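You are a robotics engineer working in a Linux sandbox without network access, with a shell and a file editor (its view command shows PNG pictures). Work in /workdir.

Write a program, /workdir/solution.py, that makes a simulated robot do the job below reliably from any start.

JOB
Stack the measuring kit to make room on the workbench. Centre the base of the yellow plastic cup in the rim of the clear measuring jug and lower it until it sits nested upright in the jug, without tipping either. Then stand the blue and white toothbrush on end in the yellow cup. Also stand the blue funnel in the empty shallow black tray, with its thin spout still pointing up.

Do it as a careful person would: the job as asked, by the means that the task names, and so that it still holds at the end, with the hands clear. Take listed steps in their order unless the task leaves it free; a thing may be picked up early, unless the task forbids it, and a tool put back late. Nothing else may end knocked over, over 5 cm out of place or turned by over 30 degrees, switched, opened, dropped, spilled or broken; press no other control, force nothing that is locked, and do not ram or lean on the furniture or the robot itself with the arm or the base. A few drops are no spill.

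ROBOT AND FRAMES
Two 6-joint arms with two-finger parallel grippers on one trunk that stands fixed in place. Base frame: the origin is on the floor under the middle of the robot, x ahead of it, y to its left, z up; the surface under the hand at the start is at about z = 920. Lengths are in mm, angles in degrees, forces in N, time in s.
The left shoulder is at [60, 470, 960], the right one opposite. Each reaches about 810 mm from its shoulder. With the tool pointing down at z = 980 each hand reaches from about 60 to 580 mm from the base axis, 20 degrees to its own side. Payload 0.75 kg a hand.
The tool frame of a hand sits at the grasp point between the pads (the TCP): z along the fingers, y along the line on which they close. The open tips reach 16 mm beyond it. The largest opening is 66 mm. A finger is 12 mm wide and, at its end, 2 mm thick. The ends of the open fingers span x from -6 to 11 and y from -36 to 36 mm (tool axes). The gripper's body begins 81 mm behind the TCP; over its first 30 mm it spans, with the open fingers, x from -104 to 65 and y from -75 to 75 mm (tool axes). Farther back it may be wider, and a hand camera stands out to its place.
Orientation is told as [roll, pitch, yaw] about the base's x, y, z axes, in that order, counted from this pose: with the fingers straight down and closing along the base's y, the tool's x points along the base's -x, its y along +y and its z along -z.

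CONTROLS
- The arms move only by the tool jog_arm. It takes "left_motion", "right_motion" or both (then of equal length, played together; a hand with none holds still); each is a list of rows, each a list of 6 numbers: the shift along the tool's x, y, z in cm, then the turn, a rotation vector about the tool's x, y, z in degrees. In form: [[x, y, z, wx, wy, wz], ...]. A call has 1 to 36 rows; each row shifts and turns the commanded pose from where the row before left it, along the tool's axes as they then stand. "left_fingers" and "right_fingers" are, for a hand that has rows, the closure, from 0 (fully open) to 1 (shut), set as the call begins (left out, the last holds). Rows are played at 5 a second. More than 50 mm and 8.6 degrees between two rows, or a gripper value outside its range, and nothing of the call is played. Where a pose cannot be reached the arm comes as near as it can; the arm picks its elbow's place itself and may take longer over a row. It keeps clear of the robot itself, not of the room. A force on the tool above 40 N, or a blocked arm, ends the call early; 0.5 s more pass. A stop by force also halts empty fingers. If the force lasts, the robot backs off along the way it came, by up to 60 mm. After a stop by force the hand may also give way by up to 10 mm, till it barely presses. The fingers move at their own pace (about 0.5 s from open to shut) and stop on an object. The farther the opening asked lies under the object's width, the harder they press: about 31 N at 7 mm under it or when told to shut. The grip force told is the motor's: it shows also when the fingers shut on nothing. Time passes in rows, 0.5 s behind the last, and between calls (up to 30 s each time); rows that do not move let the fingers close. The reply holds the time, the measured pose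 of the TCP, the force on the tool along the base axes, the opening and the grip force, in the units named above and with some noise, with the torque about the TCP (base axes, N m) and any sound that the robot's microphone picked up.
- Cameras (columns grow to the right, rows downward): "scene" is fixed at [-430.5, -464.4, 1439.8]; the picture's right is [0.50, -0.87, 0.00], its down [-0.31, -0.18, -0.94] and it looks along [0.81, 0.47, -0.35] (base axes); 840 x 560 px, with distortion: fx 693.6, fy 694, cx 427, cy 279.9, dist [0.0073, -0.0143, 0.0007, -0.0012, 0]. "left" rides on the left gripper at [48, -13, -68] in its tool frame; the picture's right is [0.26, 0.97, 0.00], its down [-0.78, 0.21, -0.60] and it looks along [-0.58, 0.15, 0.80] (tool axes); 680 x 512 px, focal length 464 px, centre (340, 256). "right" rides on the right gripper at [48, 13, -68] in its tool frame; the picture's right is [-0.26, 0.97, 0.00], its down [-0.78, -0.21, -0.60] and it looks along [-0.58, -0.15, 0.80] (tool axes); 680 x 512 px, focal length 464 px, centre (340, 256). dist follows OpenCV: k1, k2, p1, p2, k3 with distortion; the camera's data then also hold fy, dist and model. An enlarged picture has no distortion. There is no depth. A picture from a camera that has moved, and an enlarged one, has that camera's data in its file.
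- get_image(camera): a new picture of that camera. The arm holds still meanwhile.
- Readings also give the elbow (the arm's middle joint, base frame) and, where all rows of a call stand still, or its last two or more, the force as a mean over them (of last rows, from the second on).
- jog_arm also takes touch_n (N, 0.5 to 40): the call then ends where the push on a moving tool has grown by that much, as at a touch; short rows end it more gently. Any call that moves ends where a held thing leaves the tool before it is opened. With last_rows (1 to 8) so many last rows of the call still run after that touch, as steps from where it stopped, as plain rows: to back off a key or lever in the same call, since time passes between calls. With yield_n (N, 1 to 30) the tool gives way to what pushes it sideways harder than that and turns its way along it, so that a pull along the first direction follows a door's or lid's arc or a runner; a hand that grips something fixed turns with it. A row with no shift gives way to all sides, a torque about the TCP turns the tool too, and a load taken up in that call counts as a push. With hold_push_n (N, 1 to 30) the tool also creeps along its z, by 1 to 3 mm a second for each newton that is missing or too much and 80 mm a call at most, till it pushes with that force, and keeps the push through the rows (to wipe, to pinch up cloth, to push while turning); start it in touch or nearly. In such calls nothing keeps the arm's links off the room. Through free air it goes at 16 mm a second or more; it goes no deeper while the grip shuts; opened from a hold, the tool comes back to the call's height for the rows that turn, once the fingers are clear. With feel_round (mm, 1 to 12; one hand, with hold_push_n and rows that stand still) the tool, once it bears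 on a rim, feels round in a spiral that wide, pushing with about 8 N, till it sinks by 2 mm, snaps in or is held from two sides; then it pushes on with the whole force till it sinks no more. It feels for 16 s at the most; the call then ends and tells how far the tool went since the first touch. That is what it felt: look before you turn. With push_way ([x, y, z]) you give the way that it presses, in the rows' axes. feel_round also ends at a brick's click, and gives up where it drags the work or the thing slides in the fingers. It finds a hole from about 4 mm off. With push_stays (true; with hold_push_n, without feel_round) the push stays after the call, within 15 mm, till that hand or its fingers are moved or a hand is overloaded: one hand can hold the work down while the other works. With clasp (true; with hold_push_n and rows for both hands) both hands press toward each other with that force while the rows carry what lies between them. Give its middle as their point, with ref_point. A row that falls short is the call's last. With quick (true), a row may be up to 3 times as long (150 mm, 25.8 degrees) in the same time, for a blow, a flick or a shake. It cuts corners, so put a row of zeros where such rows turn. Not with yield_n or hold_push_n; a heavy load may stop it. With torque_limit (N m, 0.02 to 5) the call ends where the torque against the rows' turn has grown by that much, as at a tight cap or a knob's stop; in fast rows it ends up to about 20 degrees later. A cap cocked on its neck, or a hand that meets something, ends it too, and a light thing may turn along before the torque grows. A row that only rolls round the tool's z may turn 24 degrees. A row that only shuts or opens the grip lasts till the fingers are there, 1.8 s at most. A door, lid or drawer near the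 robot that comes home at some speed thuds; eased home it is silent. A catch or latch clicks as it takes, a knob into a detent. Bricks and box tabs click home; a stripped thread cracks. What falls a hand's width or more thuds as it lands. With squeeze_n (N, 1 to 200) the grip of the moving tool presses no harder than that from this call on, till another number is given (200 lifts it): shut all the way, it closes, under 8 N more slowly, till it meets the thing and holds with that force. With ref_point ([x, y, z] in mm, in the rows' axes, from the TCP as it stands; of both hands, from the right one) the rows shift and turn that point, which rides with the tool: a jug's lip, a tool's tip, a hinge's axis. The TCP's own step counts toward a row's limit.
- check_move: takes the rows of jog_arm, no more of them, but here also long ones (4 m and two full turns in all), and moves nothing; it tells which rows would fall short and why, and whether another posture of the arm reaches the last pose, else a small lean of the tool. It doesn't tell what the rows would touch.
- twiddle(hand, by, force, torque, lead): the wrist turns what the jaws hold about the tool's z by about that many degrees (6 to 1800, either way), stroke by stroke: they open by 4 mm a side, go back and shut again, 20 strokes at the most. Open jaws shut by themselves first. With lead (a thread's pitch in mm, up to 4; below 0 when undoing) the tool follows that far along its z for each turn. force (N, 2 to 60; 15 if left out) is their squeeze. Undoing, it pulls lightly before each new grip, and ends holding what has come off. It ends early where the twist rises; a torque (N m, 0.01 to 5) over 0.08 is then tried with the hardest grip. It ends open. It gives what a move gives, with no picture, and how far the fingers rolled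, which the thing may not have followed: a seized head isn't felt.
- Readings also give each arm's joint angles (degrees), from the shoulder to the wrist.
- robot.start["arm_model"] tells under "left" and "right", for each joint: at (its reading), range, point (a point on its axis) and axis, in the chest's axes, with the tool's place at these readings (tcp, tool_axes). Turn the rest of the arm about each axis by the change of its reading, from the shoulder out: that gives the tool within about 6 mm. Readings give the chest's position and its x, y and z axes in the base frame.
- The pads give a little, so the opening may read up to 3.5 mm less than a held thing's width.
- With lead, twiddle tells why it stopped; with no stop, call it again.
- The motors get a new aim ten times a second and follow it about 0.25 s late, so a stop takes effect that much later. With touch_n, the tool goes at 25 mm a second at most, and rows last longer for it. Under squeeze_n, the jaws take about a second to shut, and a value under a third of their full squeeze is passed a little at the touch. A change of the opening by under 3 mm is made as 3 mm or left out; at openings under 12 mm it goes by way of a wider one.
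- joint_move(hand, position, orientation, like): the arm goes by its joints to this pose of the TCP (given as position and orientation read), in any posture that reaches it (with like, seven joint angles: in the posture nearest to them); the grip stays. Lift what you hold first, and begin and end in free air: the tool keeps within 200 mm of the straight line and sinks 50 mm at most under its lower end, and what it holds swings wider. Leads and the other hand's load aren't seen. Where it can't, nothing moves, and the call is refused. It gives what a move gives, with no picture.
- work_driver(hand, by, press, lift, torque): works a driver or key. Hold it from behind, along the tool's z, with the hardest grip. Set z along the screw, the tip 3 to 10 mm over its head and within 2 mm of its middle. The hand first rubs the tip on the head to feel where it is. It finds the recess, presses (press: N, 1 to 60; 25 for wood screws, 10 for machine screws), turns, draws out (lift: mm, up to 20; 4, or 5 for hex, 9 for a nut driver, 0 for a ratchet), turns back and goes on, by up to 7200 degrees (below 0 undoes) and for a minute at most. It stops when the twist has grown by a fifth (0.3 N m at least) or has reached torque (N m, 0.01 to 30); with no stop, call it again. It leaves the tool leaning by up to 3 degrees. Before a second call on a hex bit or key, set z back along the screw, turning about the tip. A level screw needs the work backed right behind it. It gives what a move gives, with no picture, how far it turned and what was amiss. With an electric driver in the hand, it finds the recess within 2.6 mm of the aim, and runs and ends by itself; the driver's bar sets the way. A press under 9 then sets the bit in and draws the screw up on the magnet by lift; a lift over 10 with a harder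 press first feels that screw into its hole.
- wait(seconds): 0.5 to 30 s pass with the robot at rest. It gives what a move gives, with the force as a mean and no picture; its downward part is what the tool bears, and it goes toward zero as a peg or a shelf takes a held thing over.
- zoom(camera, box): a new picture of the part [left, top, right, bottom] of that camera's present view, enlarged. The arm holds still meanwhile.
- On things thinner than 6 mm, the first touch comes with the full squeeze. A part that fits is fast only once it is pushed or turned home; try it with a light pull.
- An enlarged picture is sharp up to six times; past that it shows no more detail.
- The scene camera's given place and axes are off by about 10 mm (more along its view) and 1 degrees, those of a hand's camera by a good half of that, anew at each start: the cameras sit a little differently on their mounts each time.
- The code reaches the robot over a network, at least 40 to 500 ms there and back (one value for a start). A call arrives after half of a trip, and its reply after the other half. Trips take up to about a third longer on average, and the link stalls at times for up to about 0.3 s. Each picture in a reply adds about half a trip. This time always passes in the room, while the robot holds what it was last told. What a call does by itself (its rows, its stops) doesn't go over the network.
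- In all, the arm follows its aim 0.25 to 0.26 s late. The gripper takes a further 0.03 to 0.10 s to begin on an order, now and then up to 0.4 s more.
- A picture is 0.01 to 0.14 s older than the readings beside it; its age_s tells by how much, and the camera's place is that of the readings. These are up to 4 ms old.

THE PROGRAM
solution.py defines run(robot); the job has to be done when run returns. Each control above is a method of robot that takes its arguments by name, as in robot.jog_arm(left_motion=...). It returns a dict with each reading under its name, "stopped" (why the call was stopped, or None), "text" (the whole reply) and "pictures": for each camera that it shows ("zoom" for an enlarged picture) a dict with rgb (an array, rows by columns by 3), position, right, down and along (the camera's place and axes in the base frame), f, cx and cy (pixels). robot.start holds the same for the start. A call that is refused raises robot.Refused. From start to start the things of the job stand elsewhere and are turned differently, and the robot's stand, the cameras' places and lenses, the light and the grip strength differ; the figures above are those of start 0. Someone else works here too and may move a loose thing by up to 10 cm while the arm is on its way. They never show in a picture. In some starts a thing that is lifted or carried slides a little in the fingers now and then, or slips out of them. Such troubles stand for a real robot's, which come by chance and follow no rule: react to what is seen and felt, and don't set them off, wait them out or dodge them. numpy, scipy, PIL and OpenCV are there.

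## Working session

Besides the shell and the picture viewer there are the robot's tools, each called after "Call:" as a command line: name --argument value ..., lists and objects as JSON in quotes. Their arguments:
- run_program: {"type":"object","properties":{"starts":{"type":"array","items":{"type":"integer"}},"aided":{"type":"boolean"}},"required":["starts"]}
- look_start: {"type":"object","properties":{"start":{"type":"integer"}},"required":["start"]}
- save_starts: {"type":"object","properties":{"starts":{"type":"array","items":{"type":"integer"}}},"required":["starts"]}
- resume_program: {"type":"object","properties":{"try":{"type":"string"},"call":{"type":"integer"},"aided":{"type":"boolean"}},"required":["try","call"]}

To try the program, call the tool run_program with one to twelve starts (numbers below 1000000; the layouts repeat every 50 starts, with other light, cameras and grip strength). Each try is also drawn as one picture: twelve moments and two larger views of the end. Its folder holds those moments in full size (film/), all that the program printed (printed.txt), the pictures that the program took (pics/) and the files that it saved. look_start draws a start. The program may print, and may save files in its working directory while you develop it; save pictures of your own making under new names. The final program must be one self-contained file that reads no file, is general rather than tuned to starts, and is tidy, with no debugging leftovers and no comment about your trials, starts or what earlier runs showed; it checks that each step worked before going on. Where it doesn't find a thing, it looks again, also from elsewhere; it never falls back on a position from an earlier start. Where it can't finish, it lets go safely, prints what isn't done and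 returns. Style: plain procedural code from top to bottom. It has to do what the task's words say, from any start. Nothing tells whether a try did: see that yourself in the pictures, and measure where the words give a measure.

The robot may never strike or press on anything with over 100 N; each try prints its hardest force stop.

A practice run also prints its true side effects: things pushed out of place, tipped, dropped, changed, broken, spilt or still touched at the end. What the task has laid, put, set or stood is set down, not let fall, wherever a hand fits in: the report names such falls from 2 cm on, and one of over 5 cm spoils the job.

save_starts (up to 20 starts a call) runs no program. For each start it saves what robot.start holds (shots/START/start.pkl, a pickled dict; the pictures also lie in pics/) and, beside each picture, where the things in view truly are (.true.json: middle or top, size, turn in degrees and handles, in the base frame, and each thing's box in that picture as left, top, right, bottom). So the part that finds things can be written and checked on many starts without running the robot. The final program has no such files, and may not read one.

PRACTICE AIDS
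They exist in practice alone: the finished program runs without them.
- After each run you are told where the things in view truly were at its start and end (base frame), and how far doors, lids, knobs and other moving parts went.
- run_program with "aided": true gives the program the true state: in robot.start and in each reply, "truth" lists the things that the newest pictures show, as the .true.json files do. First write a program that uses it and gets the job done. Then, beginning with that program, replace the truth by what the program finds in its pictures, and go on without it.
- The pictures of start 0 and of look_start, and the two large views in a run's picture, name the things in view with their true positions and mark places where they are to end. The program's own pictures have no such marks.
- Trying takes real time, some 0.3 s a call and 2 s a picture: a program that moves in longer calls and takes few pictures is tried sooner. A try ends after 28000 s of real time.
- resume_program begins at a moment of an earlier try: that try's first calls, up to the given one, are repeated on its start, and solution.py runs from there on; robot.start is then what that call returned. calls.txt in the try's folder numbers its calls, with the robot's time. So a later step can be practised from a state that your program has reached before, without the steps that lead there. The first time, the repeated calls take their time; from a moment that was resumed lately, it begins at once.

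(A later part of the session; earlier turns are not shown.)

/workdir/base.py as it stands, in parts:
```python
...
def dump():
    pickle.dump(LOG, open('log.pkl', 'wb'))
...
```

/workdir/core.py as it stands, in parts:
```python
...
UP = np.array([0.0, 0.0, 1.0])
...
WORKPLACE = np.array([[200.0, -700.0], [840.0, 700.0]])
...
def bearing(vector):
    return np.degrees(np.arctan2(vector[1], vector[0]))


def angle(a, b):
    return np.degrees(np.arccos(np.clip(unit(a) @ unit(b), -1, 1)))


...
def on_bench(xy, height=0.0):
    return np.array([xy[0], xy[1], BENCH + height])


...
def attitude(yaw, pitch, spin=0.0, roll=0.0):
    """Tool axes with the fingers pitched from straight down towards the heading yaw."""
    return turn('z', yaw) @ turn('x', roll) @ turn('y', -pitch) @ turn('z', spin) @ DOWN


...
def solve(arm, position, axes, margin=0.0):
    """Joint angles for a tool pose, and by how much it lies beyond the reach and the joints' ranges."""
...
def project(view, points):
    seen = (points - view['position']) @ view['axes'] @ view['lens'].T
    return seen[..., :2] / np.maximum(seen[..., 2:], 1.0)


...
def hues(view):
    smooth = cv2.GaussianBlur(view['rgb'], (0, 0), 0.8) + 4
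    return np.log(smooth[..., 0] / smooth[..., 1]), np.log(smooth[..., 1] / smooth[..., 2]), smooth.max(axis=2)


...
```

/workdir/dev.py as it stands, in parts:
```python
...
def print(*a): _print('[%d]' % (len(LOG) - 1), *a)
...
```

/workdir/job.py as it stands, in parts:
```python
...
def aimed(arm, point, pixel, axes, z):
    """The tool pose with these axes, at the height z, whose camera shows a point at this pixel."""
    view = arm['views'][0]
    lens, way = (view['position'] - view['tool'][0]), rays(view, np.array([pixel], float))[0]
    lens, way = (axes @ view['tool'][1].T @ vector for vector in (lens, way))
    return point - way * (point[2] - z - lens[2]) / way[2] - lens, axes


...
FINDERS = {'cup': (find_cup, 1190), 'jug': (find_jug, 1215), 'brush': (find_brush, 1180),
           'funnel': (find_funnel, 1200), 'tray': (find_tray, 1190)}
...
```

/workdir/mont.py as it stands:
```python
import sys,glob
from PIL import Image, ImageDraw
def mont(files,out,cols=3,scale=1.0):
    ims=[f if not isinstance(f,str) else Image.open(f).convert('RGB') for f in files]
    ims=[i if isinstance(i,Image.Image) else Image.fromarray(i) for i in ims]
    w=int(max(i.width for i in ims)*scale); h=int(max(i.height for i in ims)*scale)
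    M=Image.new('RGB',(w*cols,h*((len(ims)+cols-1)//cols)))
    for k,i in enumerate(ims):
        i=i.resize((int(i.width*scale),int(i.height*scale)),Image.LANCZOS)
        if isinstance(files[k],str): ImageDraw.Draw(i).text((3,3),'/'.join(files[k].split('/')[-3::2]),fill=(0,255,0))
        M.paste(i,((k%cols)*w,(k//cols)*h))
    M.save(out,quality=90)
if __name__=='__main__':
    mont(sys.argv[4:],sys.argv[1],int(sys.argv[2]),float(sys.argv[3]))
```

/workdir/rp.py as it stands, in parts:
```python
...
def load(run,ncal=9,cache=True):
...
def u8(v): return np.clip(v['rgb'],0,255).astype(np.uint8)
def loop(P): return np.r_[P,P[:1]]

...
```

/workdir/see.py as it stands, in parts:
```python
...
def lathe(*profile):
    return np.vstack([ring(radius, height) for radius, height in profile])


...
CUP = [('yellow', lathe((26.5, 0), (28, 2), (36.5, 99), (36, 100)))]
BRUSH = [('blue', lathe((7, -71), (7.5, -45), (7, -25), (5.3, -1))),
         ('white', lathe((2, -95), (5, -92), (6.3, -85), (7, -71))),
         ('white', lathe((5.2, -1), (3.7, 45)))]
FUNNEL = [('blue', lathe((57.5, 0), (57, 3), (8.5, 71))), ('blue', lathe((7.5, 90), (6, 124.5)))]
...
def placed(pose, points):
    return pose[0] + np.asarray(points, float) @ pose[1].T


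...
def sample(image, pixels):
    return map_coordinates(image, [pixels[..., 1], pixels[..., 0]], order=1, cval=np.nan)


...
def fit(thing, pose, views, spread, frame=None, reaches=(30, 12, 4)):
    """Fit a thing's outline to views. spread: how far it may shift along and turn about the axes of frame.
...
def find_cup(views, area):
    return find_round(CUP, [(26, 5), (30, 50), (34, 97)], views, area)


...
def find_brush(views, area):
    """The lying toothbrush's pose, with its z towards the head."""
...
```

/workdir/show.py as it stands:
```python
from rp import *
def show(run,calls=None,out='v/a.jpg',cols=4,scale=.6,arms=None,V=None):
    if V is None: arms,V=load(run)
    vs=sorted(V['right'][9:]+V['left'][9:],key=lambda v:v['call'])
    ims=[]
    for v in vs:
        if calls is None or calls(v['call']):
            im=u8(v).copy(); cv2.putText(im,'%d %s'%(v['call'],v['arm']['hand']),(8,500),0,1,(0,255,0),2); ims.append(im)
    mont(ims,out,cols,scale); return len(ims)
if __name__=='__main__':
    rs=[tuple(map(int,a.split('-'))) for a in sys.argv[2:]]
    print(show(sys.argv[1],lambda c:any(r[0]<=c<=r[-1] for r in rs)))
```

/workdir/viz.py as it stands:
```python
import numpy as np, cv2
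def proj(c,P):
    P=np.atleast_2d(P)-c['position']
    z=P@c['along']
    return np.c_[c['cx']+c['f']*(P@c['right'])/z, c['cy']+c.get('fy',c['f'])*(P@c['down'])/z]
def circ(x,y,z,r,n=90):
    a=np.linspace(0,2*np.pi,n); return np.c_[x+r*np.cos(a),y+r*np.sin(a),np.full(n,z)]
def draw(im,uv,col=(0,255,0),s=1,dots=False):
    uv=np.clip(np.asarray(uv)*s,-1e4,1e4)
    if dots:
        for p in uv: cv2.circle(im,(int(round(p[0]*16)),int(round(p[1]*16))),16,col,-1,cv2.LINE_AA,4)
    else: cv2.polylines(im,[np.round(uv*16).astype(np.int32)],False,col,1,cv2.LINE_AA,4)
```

View /workdir/v/a.jpg

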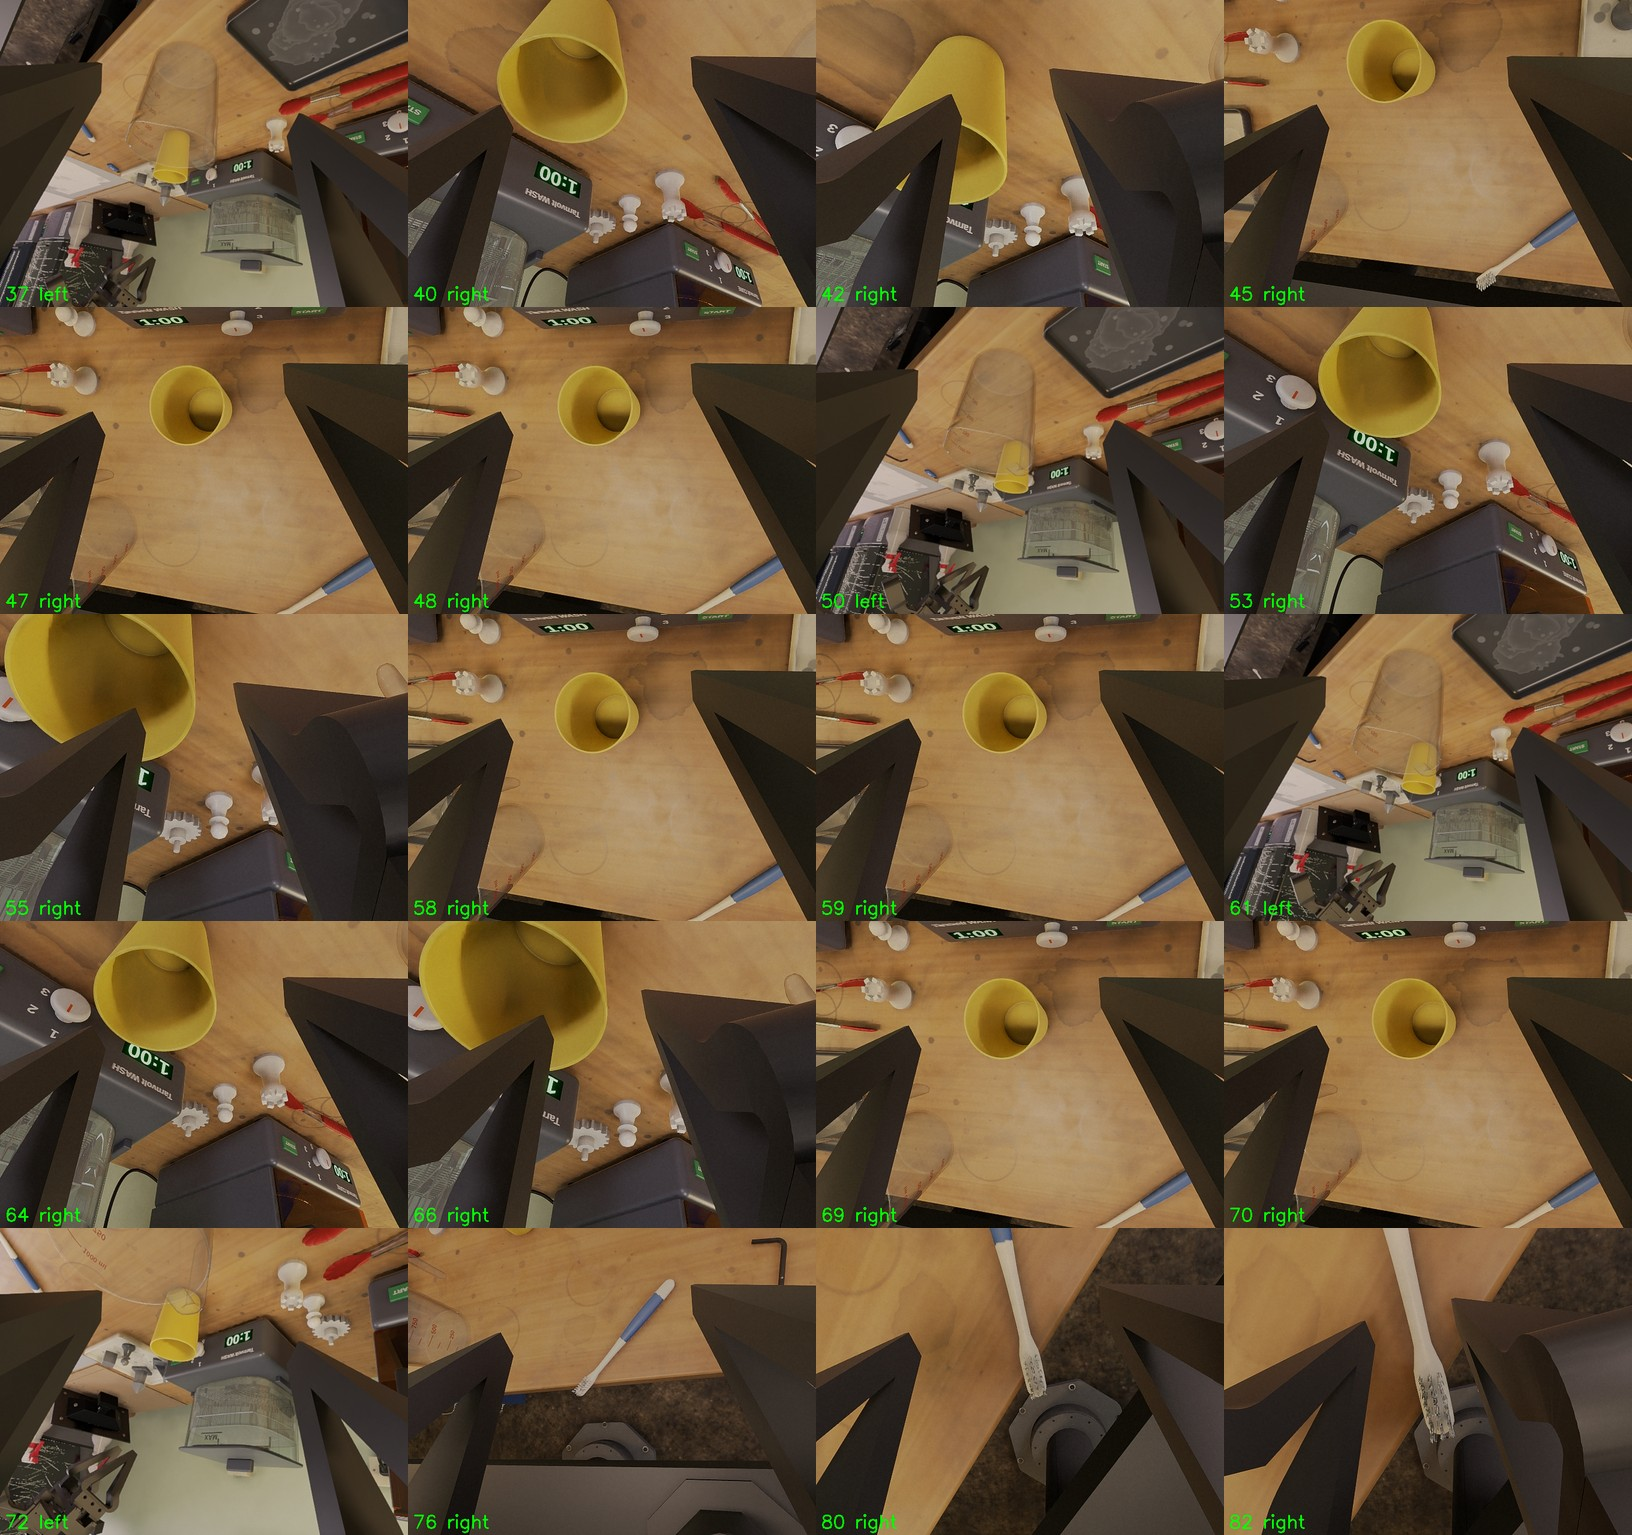

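```bash
cd /workdir && python3 - <<'E'
import pickle,numpy as np
L=pickle.load(open('/workdir/layouts.pkl','rb'))
for k,l in enumerate(L):
    g=lambda n:(np.array(l[n].get('centre',l[n].get('top')))[:2].astype(int).tolist(),int(l[n]['yaw'])) if n in l else None
    print(k,'cup',g('plastic cup')[0],'jug',g('jug^'),'brush',g('cleaning toothbrush'),'fun',g('funnel'),'tray',g('draining tray^'))
print(sorted(set(n for l in L for n in l)))
E
```

```text
0 cup [450, -270] jug ([411, -86], 126) brush ([332, -357], 171) fun ([376, 361], 55) tray ([404, 136], 88)
1 cup [406, -346] jug ([439, -89], -87) brush ([309, -407], -97) fun ([424, 325], -25) tray ([427, 121], -103)
2 cup [523, -278] jug ([563, -148], 177) brush ([454, -350], 7) fun ([531, 362], -158) tray ([501, 128], 86)
3 cup [437, -271] jug ([357, -50], 105) brush ([313, -267], -120) fun ([378, 418], -114) tray ([335, 221], 88)
4 cup [326, -302] jug None brush ([319, -426], 173) fun ([409, 386], 149) tray None
5 cup [530, -247] jug ([398, -65], -16) brush ([353, -371], 134) fun ([475, 308], 178) tray ([450, 120], -90)
6 cup [359, -297] jug None brush ([412, -394], -172) fun ([441, 362], 77) tray ([371, 138], -138)
7 cup [510, -212] jug ([356, -109], 88) brush ([385, -423], -159) fun ([505, 453], -107) tray ([401, 110], 76)
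8 cup [492, -274] jug None brush ([342, -338], 114) fun ([421, 475], 172) tray ([362, 217], -30)
9 cup [448, -340] jug ([409, -45], 128) brush ([307, -276], -40) fun ([416, 542], 94) tray ([410, 181], 99)
10 cup [450, -270] jug None brush ([383, -394], -139) fun ([480, 487], 142) tray ([367, 113], 79)
11 cup [447, -359] jug ([343, -91], 43) brush ([326, -345], -71) fun ([453, 459], 172) tray ([342, 157], -10)
12 cup [341, -299] jug ([399, -94], 57) brush ([402, -393], 173) fun ([382, 388], -146) tray None
13 cup [502, -355] jug ([427, -103], 123) brush ([370, -320], -54) fun ([394, 440], -121) tray ([425, 169], -119)
14 cup [484, -288] jug ([407, -71], -118) brush ([328, -365], -163) fun ([513, 431], 24) tray ([369, 161], -58)
15 cup [529, -330] jug ([396, -141], -159) brush ([391, -366], 99) fun ([548, 392], 108) tray ([468, 110], -19)
16 cup [610, -386] jug ([534, -214], -8) brush ([464, -426], 34) fun ([502, 436], 122) tray ([529, 107], 92)
17 cup [431, -274] jug ([395, -9], 52) brush ([309, -310], -57) fun ([344, 499], 9) tray ([328, 243], -105)
18 cup [323, -284] jug ([427, -71], 75) brush ([340, -397], -156) fun ([401, 387], 47) tray None
19 cup [487, -283] jug None brush ([396, -389], 171) fun ([545, 448], -150) tray ([401, 230], 41)
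['beaker^', 'cleaning toothbrush', 'curing box', 'curing box door', 'curing box start key', 'curing box timer dial', 'draining tray', 'draining tray^', 'drip tray', 'funnel', 'hex key', 'jug^', 'measuring jug', 'plastic cup', 'silicone mat', 'smudged paper towel', 'stained paper towel', 'tongs', 'usb stick', 'wash basket', 'wash tub', 'wash tub lid', 'washed pawn', 'washed rook', 'washer start key', 'washer timer dial', 'wet bracket', 'wet cube', 'wet pawn', 'wet tower']
```

```bash
cd /workdir && cat > t.py <<'E'
from rp import *
exec(open('job.py').read())
def outline(im,view,thing,pose,col):
    for n,p in thing:
        px=project(view,placed(pose,p)); h=cv2.convexHull(px.astype(np.float32))[:,0]; draw(im,loop(h),col)
ims=[]
for run,pairs in (('010_start5',[(47,53),(47,55),(58,66)]),('010_start6',[(50,57),(50,59)]),('010_start0',[(35,44)])):
    arms,V=load(run); D={v['call']:v for v in V['right']}
    for a,b in pairs:
        cup=find_cup([D[a]],WORKPLACE); v=D[b]; im=u8(v).copy()
        r=[]
        for sp in ([5,5,0,0,0,0],[5,5,3,0,0,0],[5,5,3,2,2,0]):
            p,ag,sh=fit(CUP,cup,[v],sp); r.append((p[0]-cup[0],round(angle(p[1][:,2],UP),1),ag,round(sh,2)))
            if sp[2]==0: outline(im,v,CUP,p,(0,255,0))
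        outline(im,v,CUP,p,(255,0,255))
        print(run,b,r); ims.append(im)
mont(ims,'v/a.jpg',3,.9)
E
python3 t.py
```

```text
010_start5 53 [(array([-0.5, -0.3,  0. ]), np.float64(0.0), np.int64(49), np.float64(0.52)), (array([-2.7, -1.2,  4.6]), np.float64(0.0), np.int64(92), np.float64(0.96)), (array([-3.2, -1.4,  4.4]), np.float64(0.6), np.int64(93), np.float64(0.97))]
010_start5 55 [(array([-1. , -0.1,  0. ]), np.float64(0.0), np.int64(34), np.float64(0.37)), (array([-1.9,  0. ,  2.3]), np.float64(0.0), np.int64(85), np.float64(0.98)), (array([-2.6,  0.7,  2.3]), np.float64(0.7), np.int64(87), np.float64(0.98))]
010_start5 66 [(array([-1.4, -0.5,  0. ]), np.float64(0.0), np.int64(41), np.float64(0.44)), (array([-2.2, -0.4,  2.7]), np.float64(0.0), np.int64(90), np.float64(1.0)), (array([-2.8,  0. ,  2.8]), np.float64(0.6), np.int64(89), np.float64(0.97))]
010_start6 57 [(array([ 0.8, -0.6,  0. ]), np.float64(0.0), np.int64(77), np.float64(0.65)), (array([-0.7, -1.7,  4.2]), np.float64(0.0), np.int64(122), np.float64(1.0)), (array([-0.5, -2.2,  4.1]), np.float64(0.5), np.int64(122), np.float64(1.0))]
010_start6 59 [(array([ 0.5, -0.2,  0. ]), np.float64(0.0), np.int64(61), np.float64(0.52)), (array([-0.4, -0.4,  3. ]), np.float64(0.0), np.int64(120), np.float64(1.01)), (array([-0.6, -0.9,  3. ]), np.float64(0.4), np.int64(120), np.float64(1.0))]
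010_start0 44 [(array([-0.3, -0.5,  0. ]), np.float64(0.0), np.int64(76), np.float64(0.78)), (array([-1.2, -0.5,  1.9]), np.float64(0.0), np.int64(100), np.float64(1.01)), (array([-1.6, -0.8,  1.9]), np.float64(0.3), np.int64(100), np.float64(1.0))]
```

View /workdir/v/a.jpg

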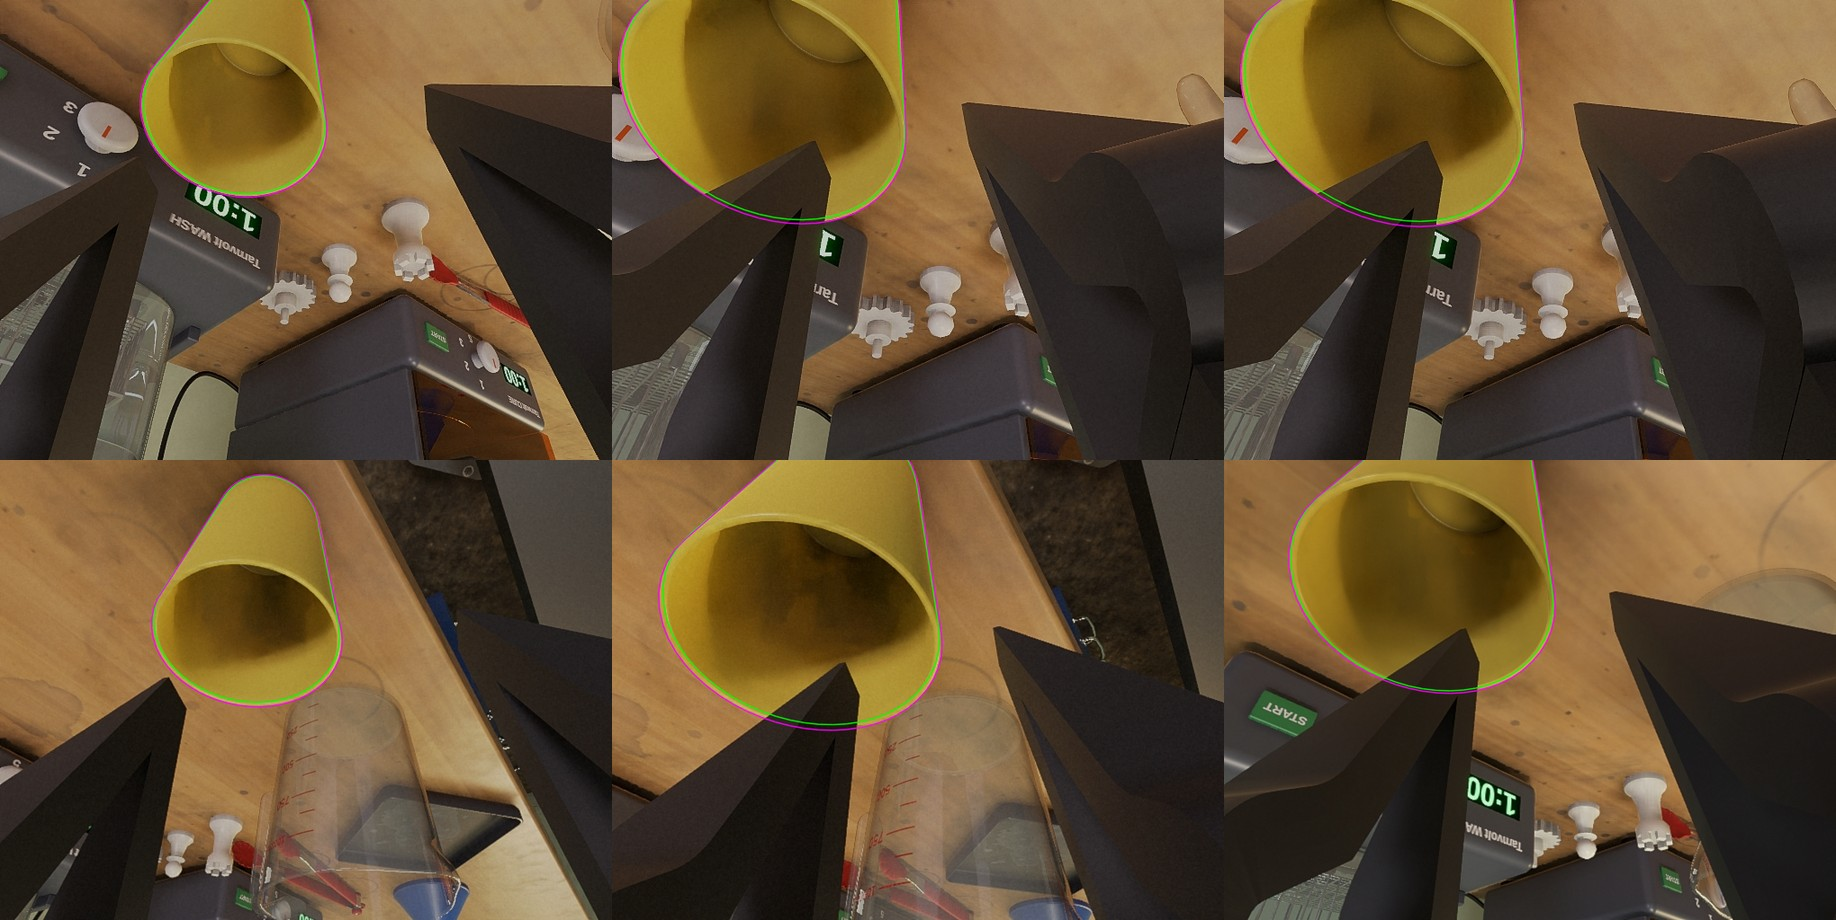

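```bash
cd /workdir && cat > t.py <<'E'
from rp import *
exec(open('job.py').read())
import re
items={'cup':[],'funnel':[],'brush':[]}
for run in ['009_start1']+['010_start%d'%s for s in (0,2,3,4,5,6)]:
    arms,V=load(run); D={v['call']:v for h in V for v in V[h]}
    txt=open(f'runs/{run}/printed.txt').read()
    for m in re.finditer(r'\[(\d+)\] close (\w+) (\d+) ([\d.]+)',txt):
        c,n=int(m[1]),m[2]
        if int(m[3])>25:
            v=D[c]; 
            for k in range(c-1,0,-1):
                if k in D and D[k]['arm'] is v['arm'] and D[k]['gap']>60 and v['tool'][0][2]<D[k]['tool'][0][2]-20 and D[k]['tool'][0][2]>1165:
                    p=FINDERS[n][0]([D[k]],WORKPLACE)
                    if p: items[n].append((run,c,v,D[k],p))
                    break
import pickle
for n,thing in (('cup',CUP),('funnel',FUNNEL)):
  for sc in (1,1.015,1.03):
    T=[(c,p*[sc,sc,1]) for c,p in thing]; out=[]
    for run,c,v,o,p in items[n]:
        a=fit(T,p,[v],[5,5,8,0,0,0]); b=fit(T,p,[o],[5,5,8,0,0,0])
        out.append((a[0][0][2]-920,a[2],b[0][0][2]-920,b[2],np.linalg.norm(v['position']-p[0])))
    out=np.array(out); far=out[:,4]>np.median(out[:,4])
    print(n,sc,'near z %.1f+-%.1f sh %.2f'%(out[~far,0].mean(),out[~far,0].std(),out[~far,1].mean()),'far z %.1f+-%.1f sh %.2f'%(out[far,0].mean(),out[far,0].std(),out[far,1].mean()),'overhead z %.1f+-%.1f sh %.2f'%(out[:,2].mean(),out[:,2].std(),out[:,3].mean()),len(out))
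def outline(im,view,thing,pose,col):
    for n,p in thing:
        px=project(view,placed(pose,p)); h=cv2.convexHull(px.astype(np.float32))[:,0]; draw(im,loop(h),col)
ims=[]
for run,c,v,o,p in items['funnel'][:6]:
    im=u8(v).copy(); outline(im,v,FUNNEL,fit(FUNNEL,p,[v],[5,5,4,0,0,0])[0],(0,255,0)); ims.append(im)
mont(ims,'v/a.jpg',3,.9)
E
python3 t.py
```

```text
cup 1 near z 2.1+-0.6 sh 0.99 far z 3.7+-0.7 sh 1.00 overhead z 6.0+-0.6 sh 1.00 19
cup 1.015 near z 0.7+-0.6 sh 0.99 far z 1.9+-0.6 sh 1.00 overhead z 3.0+-0.7 sh 1.00 19
cup 1.03 near z -0.7+-0.7 sh 0.99 far z 0.0+-0.6 sh 1.00 overhead z -0.0+-0.9 sh 1.00 19
funnel 1 near z 2.1+-3.3 sh 0.64 far z 1.2+-1.3 sh 0.76 overhead z -0.3+-2.0 sh 0.82 14
funnel 1.015 near z -0.6+-2.2 sh 0.69 far z -1.6+-1.1 sh 0.81 overhead z -4.6+-1.6 sh 0.82 14
funnel 1.03 near z -2.8+-1.2 sh 0.73 far z -4.1+-1.0 sh 0.80 overhead z -8.5+-1.4 sh 0.82 14
```

View /workdir/v/a.jpg

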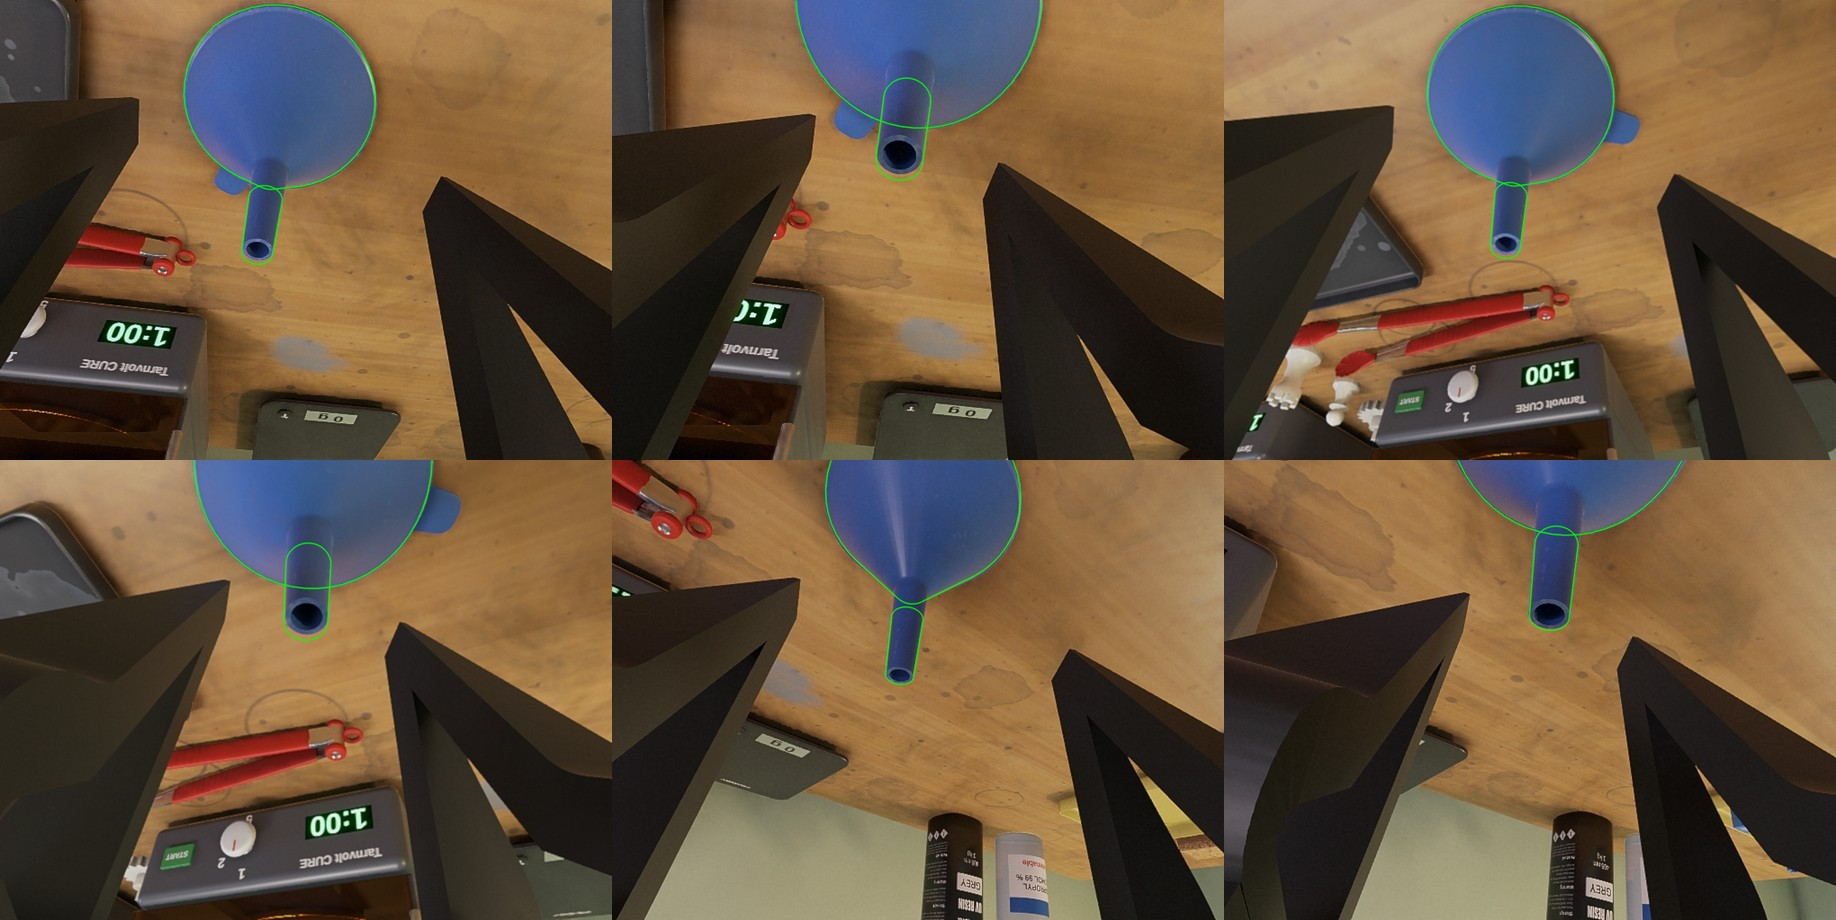

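```bash
cd /workdir && cat >> t.py <<'E'
pickle.dump({n:[(r,c,o['call'],p) for r,c,v,o,p in L] for n,L in items.items()},open('items.pkl','wb'))
for r0,r1,top in ((7.5,6,124.5),(8,6.5,124.5),(8,6.5,123.5),(8.3,6.5,123.5),(8.3,7,123.5),(8,7,123),(8.3,6.7,122.5),(8,6.5,122.5)):
    T=[FUNNEL[0],('blue',lathe((r0,90),(r1,top)))]; out=[]
    for run,c,v,o,p in items['funnel']:
        a=fit(T,p,[v],[5,5,3,0,0,0]); out.append((a[0][0][2]-920,a[1],a[2]))
    print(r0,r1,top,np.mean(out,0).round(2).tolist(),np.std(out,0).round(2).tolist())
for k,prof in enumerate([((27.3,0),(28.8,2),(37.6,99),(37.1,100)),((26.5,0),(28,2),(37.5,99),(37,100)),((27.5,0),(29.5,2),(37.5,99),(37,100)),((26.5,0),(28,2),(37,97),(37.5,98),(37.3,100))]):
    T=[('yellow',lathe(*prof))]; out=[]
    for run,c,v,o,p in items['cup']:
        a=fit(T,p,[v],[5,5,0,0,0,0]); out.append((*(a[0][0]-fit(T,p,[o],[5,5,0,0,0,0])[0][0])[:2],a[1],a[2]))
    print(k,np.mean(out,0).round(2).tolist(),np.std(out,0).round(2).tolist())
E
python3 t.py | tail -12
```

```text
7.5 6 124.5 [1.53, 89.14, 0.7] [2.2, 17.2, 0.08]
8 6.5 124.5 [1.05, 84.14, 0.66] [3.19, 18.61, 0.1]
8 6.5 123.5 [1.1, 85.71, 0.67] [2.59, 19.41, 0.11]
8.3 6.5 123.5 [1.01, 83.36, 0.65] [2.71, 17.69, 0.09]
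8.3 7 123.5 [0.79, 77.79, 0.6] [3.24, 15.23, 0.07]
8 7 123 [0.89, 80.0, 0.62] [2.75, 17.07, 0.09]
8.3 6.7 122.5 [1.27, 82.36, 0.64] [2.42, 18.22, 0.09]
8 6.5 122.5 [1.46, 88.71, 0.7] [2.16, 21.16, 0.12]
0 [0.88, -0.13, 101.68, 0.97] [2.31, 2.58, 17.19, 0.1]
1 [0.76, 0.01, 99.58, 0.95] [2.25, 2.6, 14.47, 0.06]
2 [0.94, -0.39, 102.74, 0.99] [2.38, 2.54, 15.77, 0.07]
3 [0.7, 0.13, 100.26, 0.96] [2.25, 2.61, 16.02, 0.08]
```

```bash
cd /workdir && cat > t.py <<'E'
import pickle,numpy as np
np.set_printoptions(suppress=True,linewidth=200,precision=1)
L=pickle.load(open('runs/010_start5/log.pkl','rb'))
print(L[89][2]['text'][:900])
for k in (87,88,89,90,106,107,108,127,128,129):
    r=L[k][2]; print(k,L[k][0],len(L[k][1].get('right_motion',[])),r['right_position'],r['right_orientation'],r['right_contact_force'],r['right_wrist_torque'],r['right_finger_gap'],r['right_grip_force'],r['t'])
for s in (0,2,3,4,5,6):
    L=pickle.load(open(f'runs/010_start{s}/log.pkl','rb'))
    print(s,sorted(set((round(r[h+'_finger_gap']),round(r[h+'_grip_force'])) for n,a,r in L for h in ('left','right') if h+'_grip_force' in r and r[h+'_grip_force']>3)), L[-1][2]['t'])
E
python3 t.py; python3 show.py 010_start2 78-81 ; python3 - <<'E'
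import sys; sys.path.insert(0,'/workdir')
from rp import *
ims=[]
for run,cs in (('010_start2',(79,81)),('010_start6',(90,188,189))):
    arms,V=load(run)
    vs=[v for v in V['right'] if min(cs)-1<=v['call']<=max(cs) and any(abs(v['call']-c)<=1 for c in cs)]
    print([v['call'] for v in vs])
    for v in vs[-3:]: ims.append(u8(v))
mont(ims,'v/a.jpg',3,.8)
E
```

```text
t: 167.3
left_position: [384.9, 36.2, 1189.7]
left_orientation: [0.7, -32.9, -51.8]
left_contact_force: [-0.2, 0.1, -0.2]
left_mean force: [-2.13, 3.33, -1.66]
left_wrist_torque: [0.0, -0.13, 0.03]
left_finger_gap: 66.0
left_grip_force: 0.0
left_joint angles: [53.8, 22.5, 0.0, 39.0, -1.9, 85.6, 1.8]
left_elbow: [160.0, 333.1, 1213.9]
right_position: [307.2, -329.0, 932.5]
right_orientation: [-1.5, 22.5, 131.7]
right_contact_force: [-1.0, 0.6, 3.6]
right_mean force: [-4.5, 1.25, 20.27]
right_wrist_torque: [0.2, -0.18, 0.19]
right_finger_gap: 15.2
right_grip_force: 0.1
right_joint angles: [45.4, -8.8, 0.0, 128.5, -25.6, 62.7, -74.2]
right_elbow: [69.1, -460.9, 1266.0]
right joints allow a turn about the tool's z of: [250.0, -100.0]
chest position: [-0.1, 0.0, 960.0]
chest axes: [[1.0, 0.0, 0.0002], [0.0, 1.0, 0.0], [-0.0002, 0.0, 1.0]]
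stops so far: 1, the hardest at 40 N
stopped in row 1 
87 jog_arm 2 [307.3, -328.3, 935.9] [-1.6, 22.3, 131.6] [1.1, 2.6, -1.3] [-0.19, 0.23, -0.15] 30.1 0.1 164.8
88 jog_arm 6 [307.7, -328.0, 932.1] [-1.8, 22.3, 131.5] [-3.8, 2.3, 19.4] [-0.34, 0.29, -0.18] 29.4 0.0 166.5
89 jog_arm 5 [307.2, -329.0, 932.5] [-1.5, 22.5, 131.7] [-1.0, 0.6, 3.6] [0.2, -0.18, 0.19] 15.2 0.1 167.3
90 jog_arm 16 [309.0, -325.7, 1166.6] [-1.7, 22.6, 133.8] [-6.2, -8.4, -10.3] [0.28, -0.17, 0.09] 15.8 0.1 171.1
106 jog_arm 2 [308.4, -329.6, 935.2] [-1.5, 22.5, 131.8] [7.7, 7.4, -2.0] [-0.21, 0.06, -0.07] 30.1 0.1 209.8
107 jog_arm 5 [309.7, -330.1, 932.3] [-2.1, 22.3, 131.3] [-2.5, 6.7, 23.1] [-0.66, 0.56, -0.26] 30.7 2.3 211.4
108 jog_arm 5 [308.3, -332.1, 932.6] [-1.5, 22.9, 131.6] [-1.8, -1.0, 1.0] [0.13, -0.22, 0.21] 16.4 0.1 212.2
127 jog_arm 6 [307.8, -329.5, 932.3] [-2.2, 22.2, 133.2] [-4.0, 5.0, 21.7] [-0.63, 0.51, -0.35] 30.7 2.9 257.4
128 jog_arm 5 [307.0, -331.3, 932.6] [-1.9, 22.5, 133.3] [-0.8, -1.5, -0.2] [0.24, -0.1, 0.08] 7.8 33.2 258.2
129 jog_arm 6 [307.5, -331.0, 951.6] [-1.5, 22.3, 133.1] [1.6, 1.3, -8.9] [0.19, -0.23, 0.12] 8.7 5.9 260.0
0 [(3, 30), (3, 31), (8, 31), (15, 31)] 282.5
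2 [(3, 23), (3, 24), (15, 23)] 363.6
3 [(2, 32), (2, 33), (2, 34), (8, 33), (8, 34), (15, 32), (15, 33), (15, 34)] 296.0
4 [(3, 22), (3, 23), (3, 24), (8, 23), (8, 24), (10, 4), (15, 23)] 401.1
5 [(8, 33), (9, 6), (15, 33), (15, 34)] 440.2
1
[81]
[90, 91, 189]Traceback (most recent call last):
  File "/workdir/t.py", line 9, in <module>
    print(s,sorted(set((round(r[h+'_finger_gap']),round(r[h+'_grip_force'])) for n,a,r in L for h in ('left','right') if h+'_grip_force' in r and r[h+'_grip_force']>3)), L[-1][2]['t'])
                                                                                                                                                                          ~~~~~~~~^^^^^
KeyError: 't'
```

View /workdir/v/a.jpg

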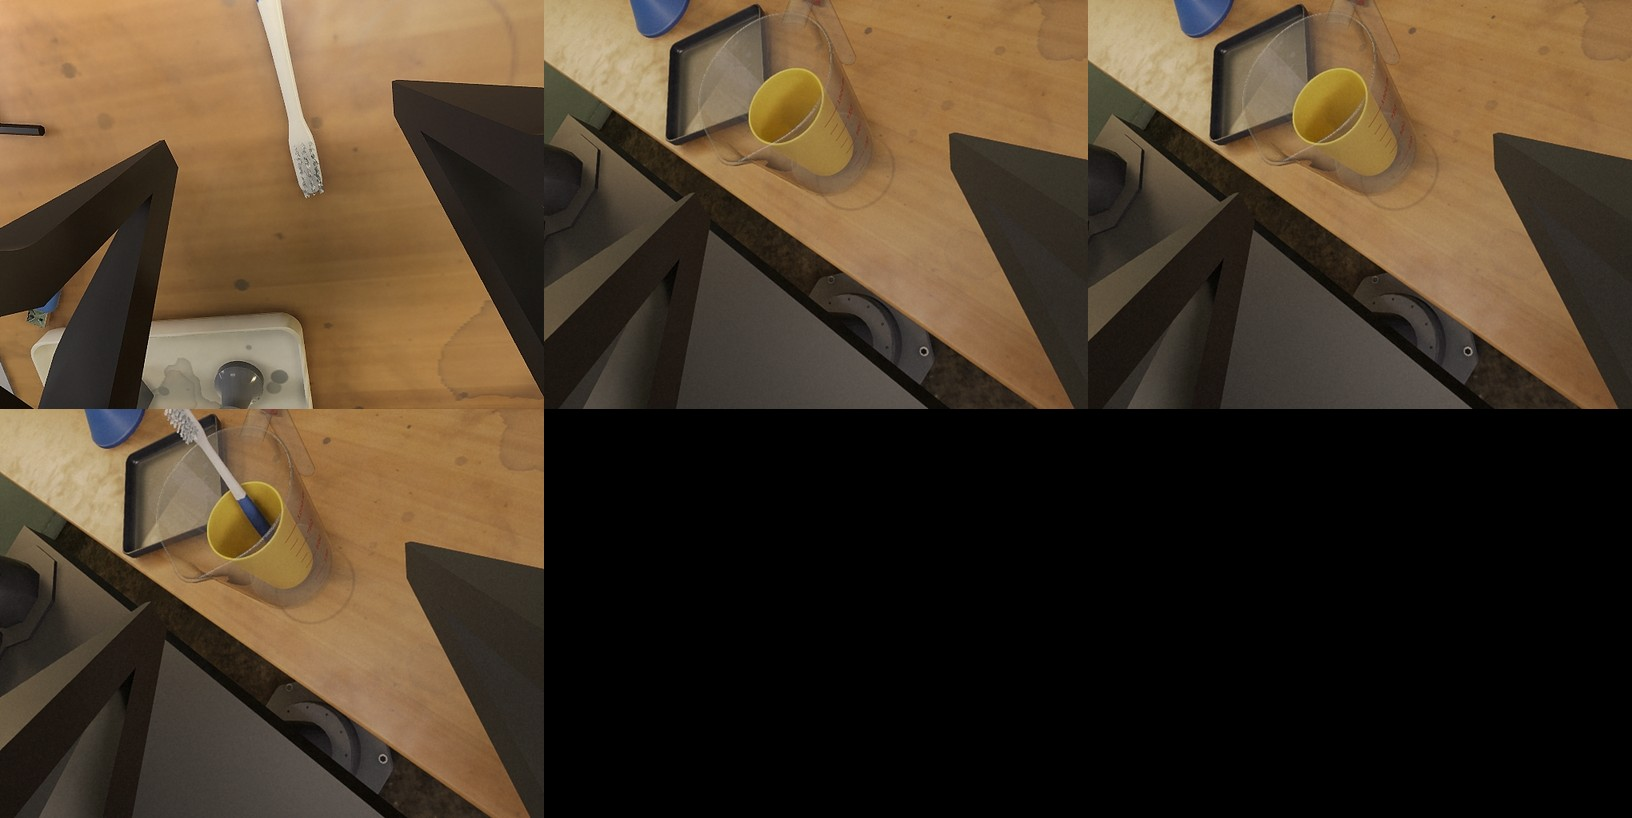

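```bash
cd /workdir && cat > t.py <<'E'
from rp import *
exec(open('job.py').read())
import re
B=[]
for run in ['009_start1']+['010_start%d'%s for s in (0,2,3,4,5,6)]:
    arms,V=load(run); D={v['call']:v for v in V['right']}
    txt=open(f'runs/{run}/printed.txt').read()
    for m in list(re.finditer(r'\[(\d+)\] close brush (\d+) ([\d.]+)',txt))[:2]:
        c=int(m[1]); v=D[c]
        o=[D[k] for k in range(c) if k in D and D[k]['tool'][0][2]>1165][-1]
        p=find_brush([o],WORKPLACE); p=fit(BRUSH,p,[v],[5,5,0,0,0,3])[0]
        red,yel,br=hues(v); lb=np.log(cv2.GaussianBlur(v['rgb'][...,2],(0,0),.8)+4)
        def at(dy):
            px=project(v,placed(p,[(0,dy,z) for z in range(5,45,4)])); return [np.nanmedian(sample(i,px)) for i in (red,yel,br,lb)]
        print(run,c,m[2],m[3],np.round(at(0),2).tolist(),np.round(at(9),2).tolist(),np.round(at(-9),2).tolist())
        if run=='010_start6' and c<100:
            arm=arms['right']; pt=on_bench((350,-78),30)
            for pitch in (24,32,40):
                print(solve(arm,*aimed(arm,pt,(340,175),attitude(bearing(pt-arm['shoulder']),pitch,165),1190),2))
E
python3 t.py
```

```text
009_start1 84 83 0.78 [0.029999999329447746, 0.05000000074505806, 195.25999450683594, 5.190000057220459] [0.27000001072883606, 0.44999998807907104, 161.6999969482422, 4.360000133514404] [0.25999999046325684, 0.4000000059604645, 162.72000122070312, 4.429999828338623]
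009_start1 86 82 0.68 [0.03999999910593033, 0.03999999910593033, 208.7899932861328, 5.260000228881836] [0.2800000011920929, 0.44999998807907104, 171.5800018310547, 4.400000095367432] [0.23000000417232513, 0.38999998569488525, 180.88999938964844, 4.570000171661377]
010_start0 83 91 0.87 [0.019999999552965164, 0.10000000149011612, 174.61000061035156, 5.039999961853027] [0.2800000011920929, 0.47999998927116394, 114.6500015258789, 3.990000009536743] [0.33000001311302185, 0.550000011920929, 111.41999816894531, 3.8299999237060547]
010_start0 85 91 0.78 [-0.0, 0.10000000149011612, 222.0500030517578, 5.300000190734863] [0.27000001072883606, 0.5, 167.30999755859375, 4.329999923706055] [0.3100000023841858, 0.550000011920929, 158.0399932861328, 4.199999809265137]
010_start2 81 1 0.02 [0.03999999910593033, 0.09000000357627869, 224.64999389648438, 5.28000020980835] [0.23000000417232513, 0.25999999046325684, 180.47000122070312, 4.699999809265137] [0.23999999463558197, 0.3199999928474426, 180.64999389648438, 4.619999885559082]
010_start2 92 3 0.06 [0.03999999910593033, 0.09000000357627869, 224.86000061035156, 5.28000020980835] [0.23000000417232513, 0.25999999046325684, 179.5, 4.690000057220459] [0.25, 0.33000001311302185, 180.0, 4.610000133514404]
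010_start3 83 96 0.85 [0.05000000074505806, 0.05999999865889549, 196.22999572753906, 5.159999847412109] [0.2800000011920929, 0.46000000834465027, 163.17999267578125, 4.340000152587891] [0.30000001192092896, 0.44999998807907104, 161.9600067138672, 4.329999923706055]
010_start3 85 83 0.72 [0.03999999910593033, 0.07999999821186066, 212.6999969482422, 5.239999771118164] [0.2800000011920929, 0.5099999904632568, 173.22000122070312, 4.360000133514404] [0.28999999165534973, 0.5, 176.83999633789062, 4.389999866485596]
010_start4 96 94 0.88 [0.029999999329447746, 0.07999999821186066, 174.4499969482422, 5.059999942779541] [0.30000001192092896, 0.47999998927116394, 111.20999908447266, 3.930000066757202] [0.3400000035762787, 0.5600000023841858, 115.54000091552734, 3.8299999237060547]
010_start4 98 84 0.75 [-0.0, 0.07000000029802322, 216.22000122070312, 5.300000190734863] [0.2800000011920929, 0.5099999904632568, 154.63999938964844, 4.25] [0.3199999928474426, 0.550000011920929, 156.0399932861328, 4.179999828338623]
010_start5 80 54 0.83 [0.07999999821186066, 0.14000000059604645, 189.80999755859375, 5.019999980926514] [0.3199999928474426, 0.4099999964237213, 144.8800048828125, 4.239999771118164] [0.3499999940395355, 0.49000000953674316, 137.86000061035156, 4.090000152587891]
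010_start5 82 54 0.93 [0.09000000357627869, 0.12999999523162842, 185.60000610351562, 5.0] [0.33000001311302185, 0.4099999964237213, 142.47000122070312, 4.210000038146973] [0.3700000047683716, 0.49000000953674316, 143.67999267578125, 4.119999885559082]
010_start6 99 95 0.86 [0.019999999552965164, 0.07000000029802322, 191.74000549316406, 5.170000076293945] [0.3100000023841858, 0.5, 124.27999877929688, 4.03000020980835] [0.36000001430511475, 0.5600000023841858, 115.44999694824219, 3.8299999237060547]
(array([  46.7,   10.9,   53.5,    2.8,   91.7, -171.1]), np.float64(2.3061281422246234))
(array([  45.3,   -3. ,   74.1,    4.5,   77.1, -173. ]), np.float64(4.161295619480996))
(array([  43. ,  -14.8,   89.8,    7.4,   65.7, -176.2]), np.float64(7.3170402194499795))
010_start6 101 79 0.71 [0.009999999776482582, 0.05999999865889549, 224.44000244140625, 5.349999904632568] [0.2800000011920929, 0.49000000953674316, 168.00999450683594, 4.349999904632568] [0.3400000035762787, 0.5400000214576721, 151.9499969482422, 4.150000095367432]
```

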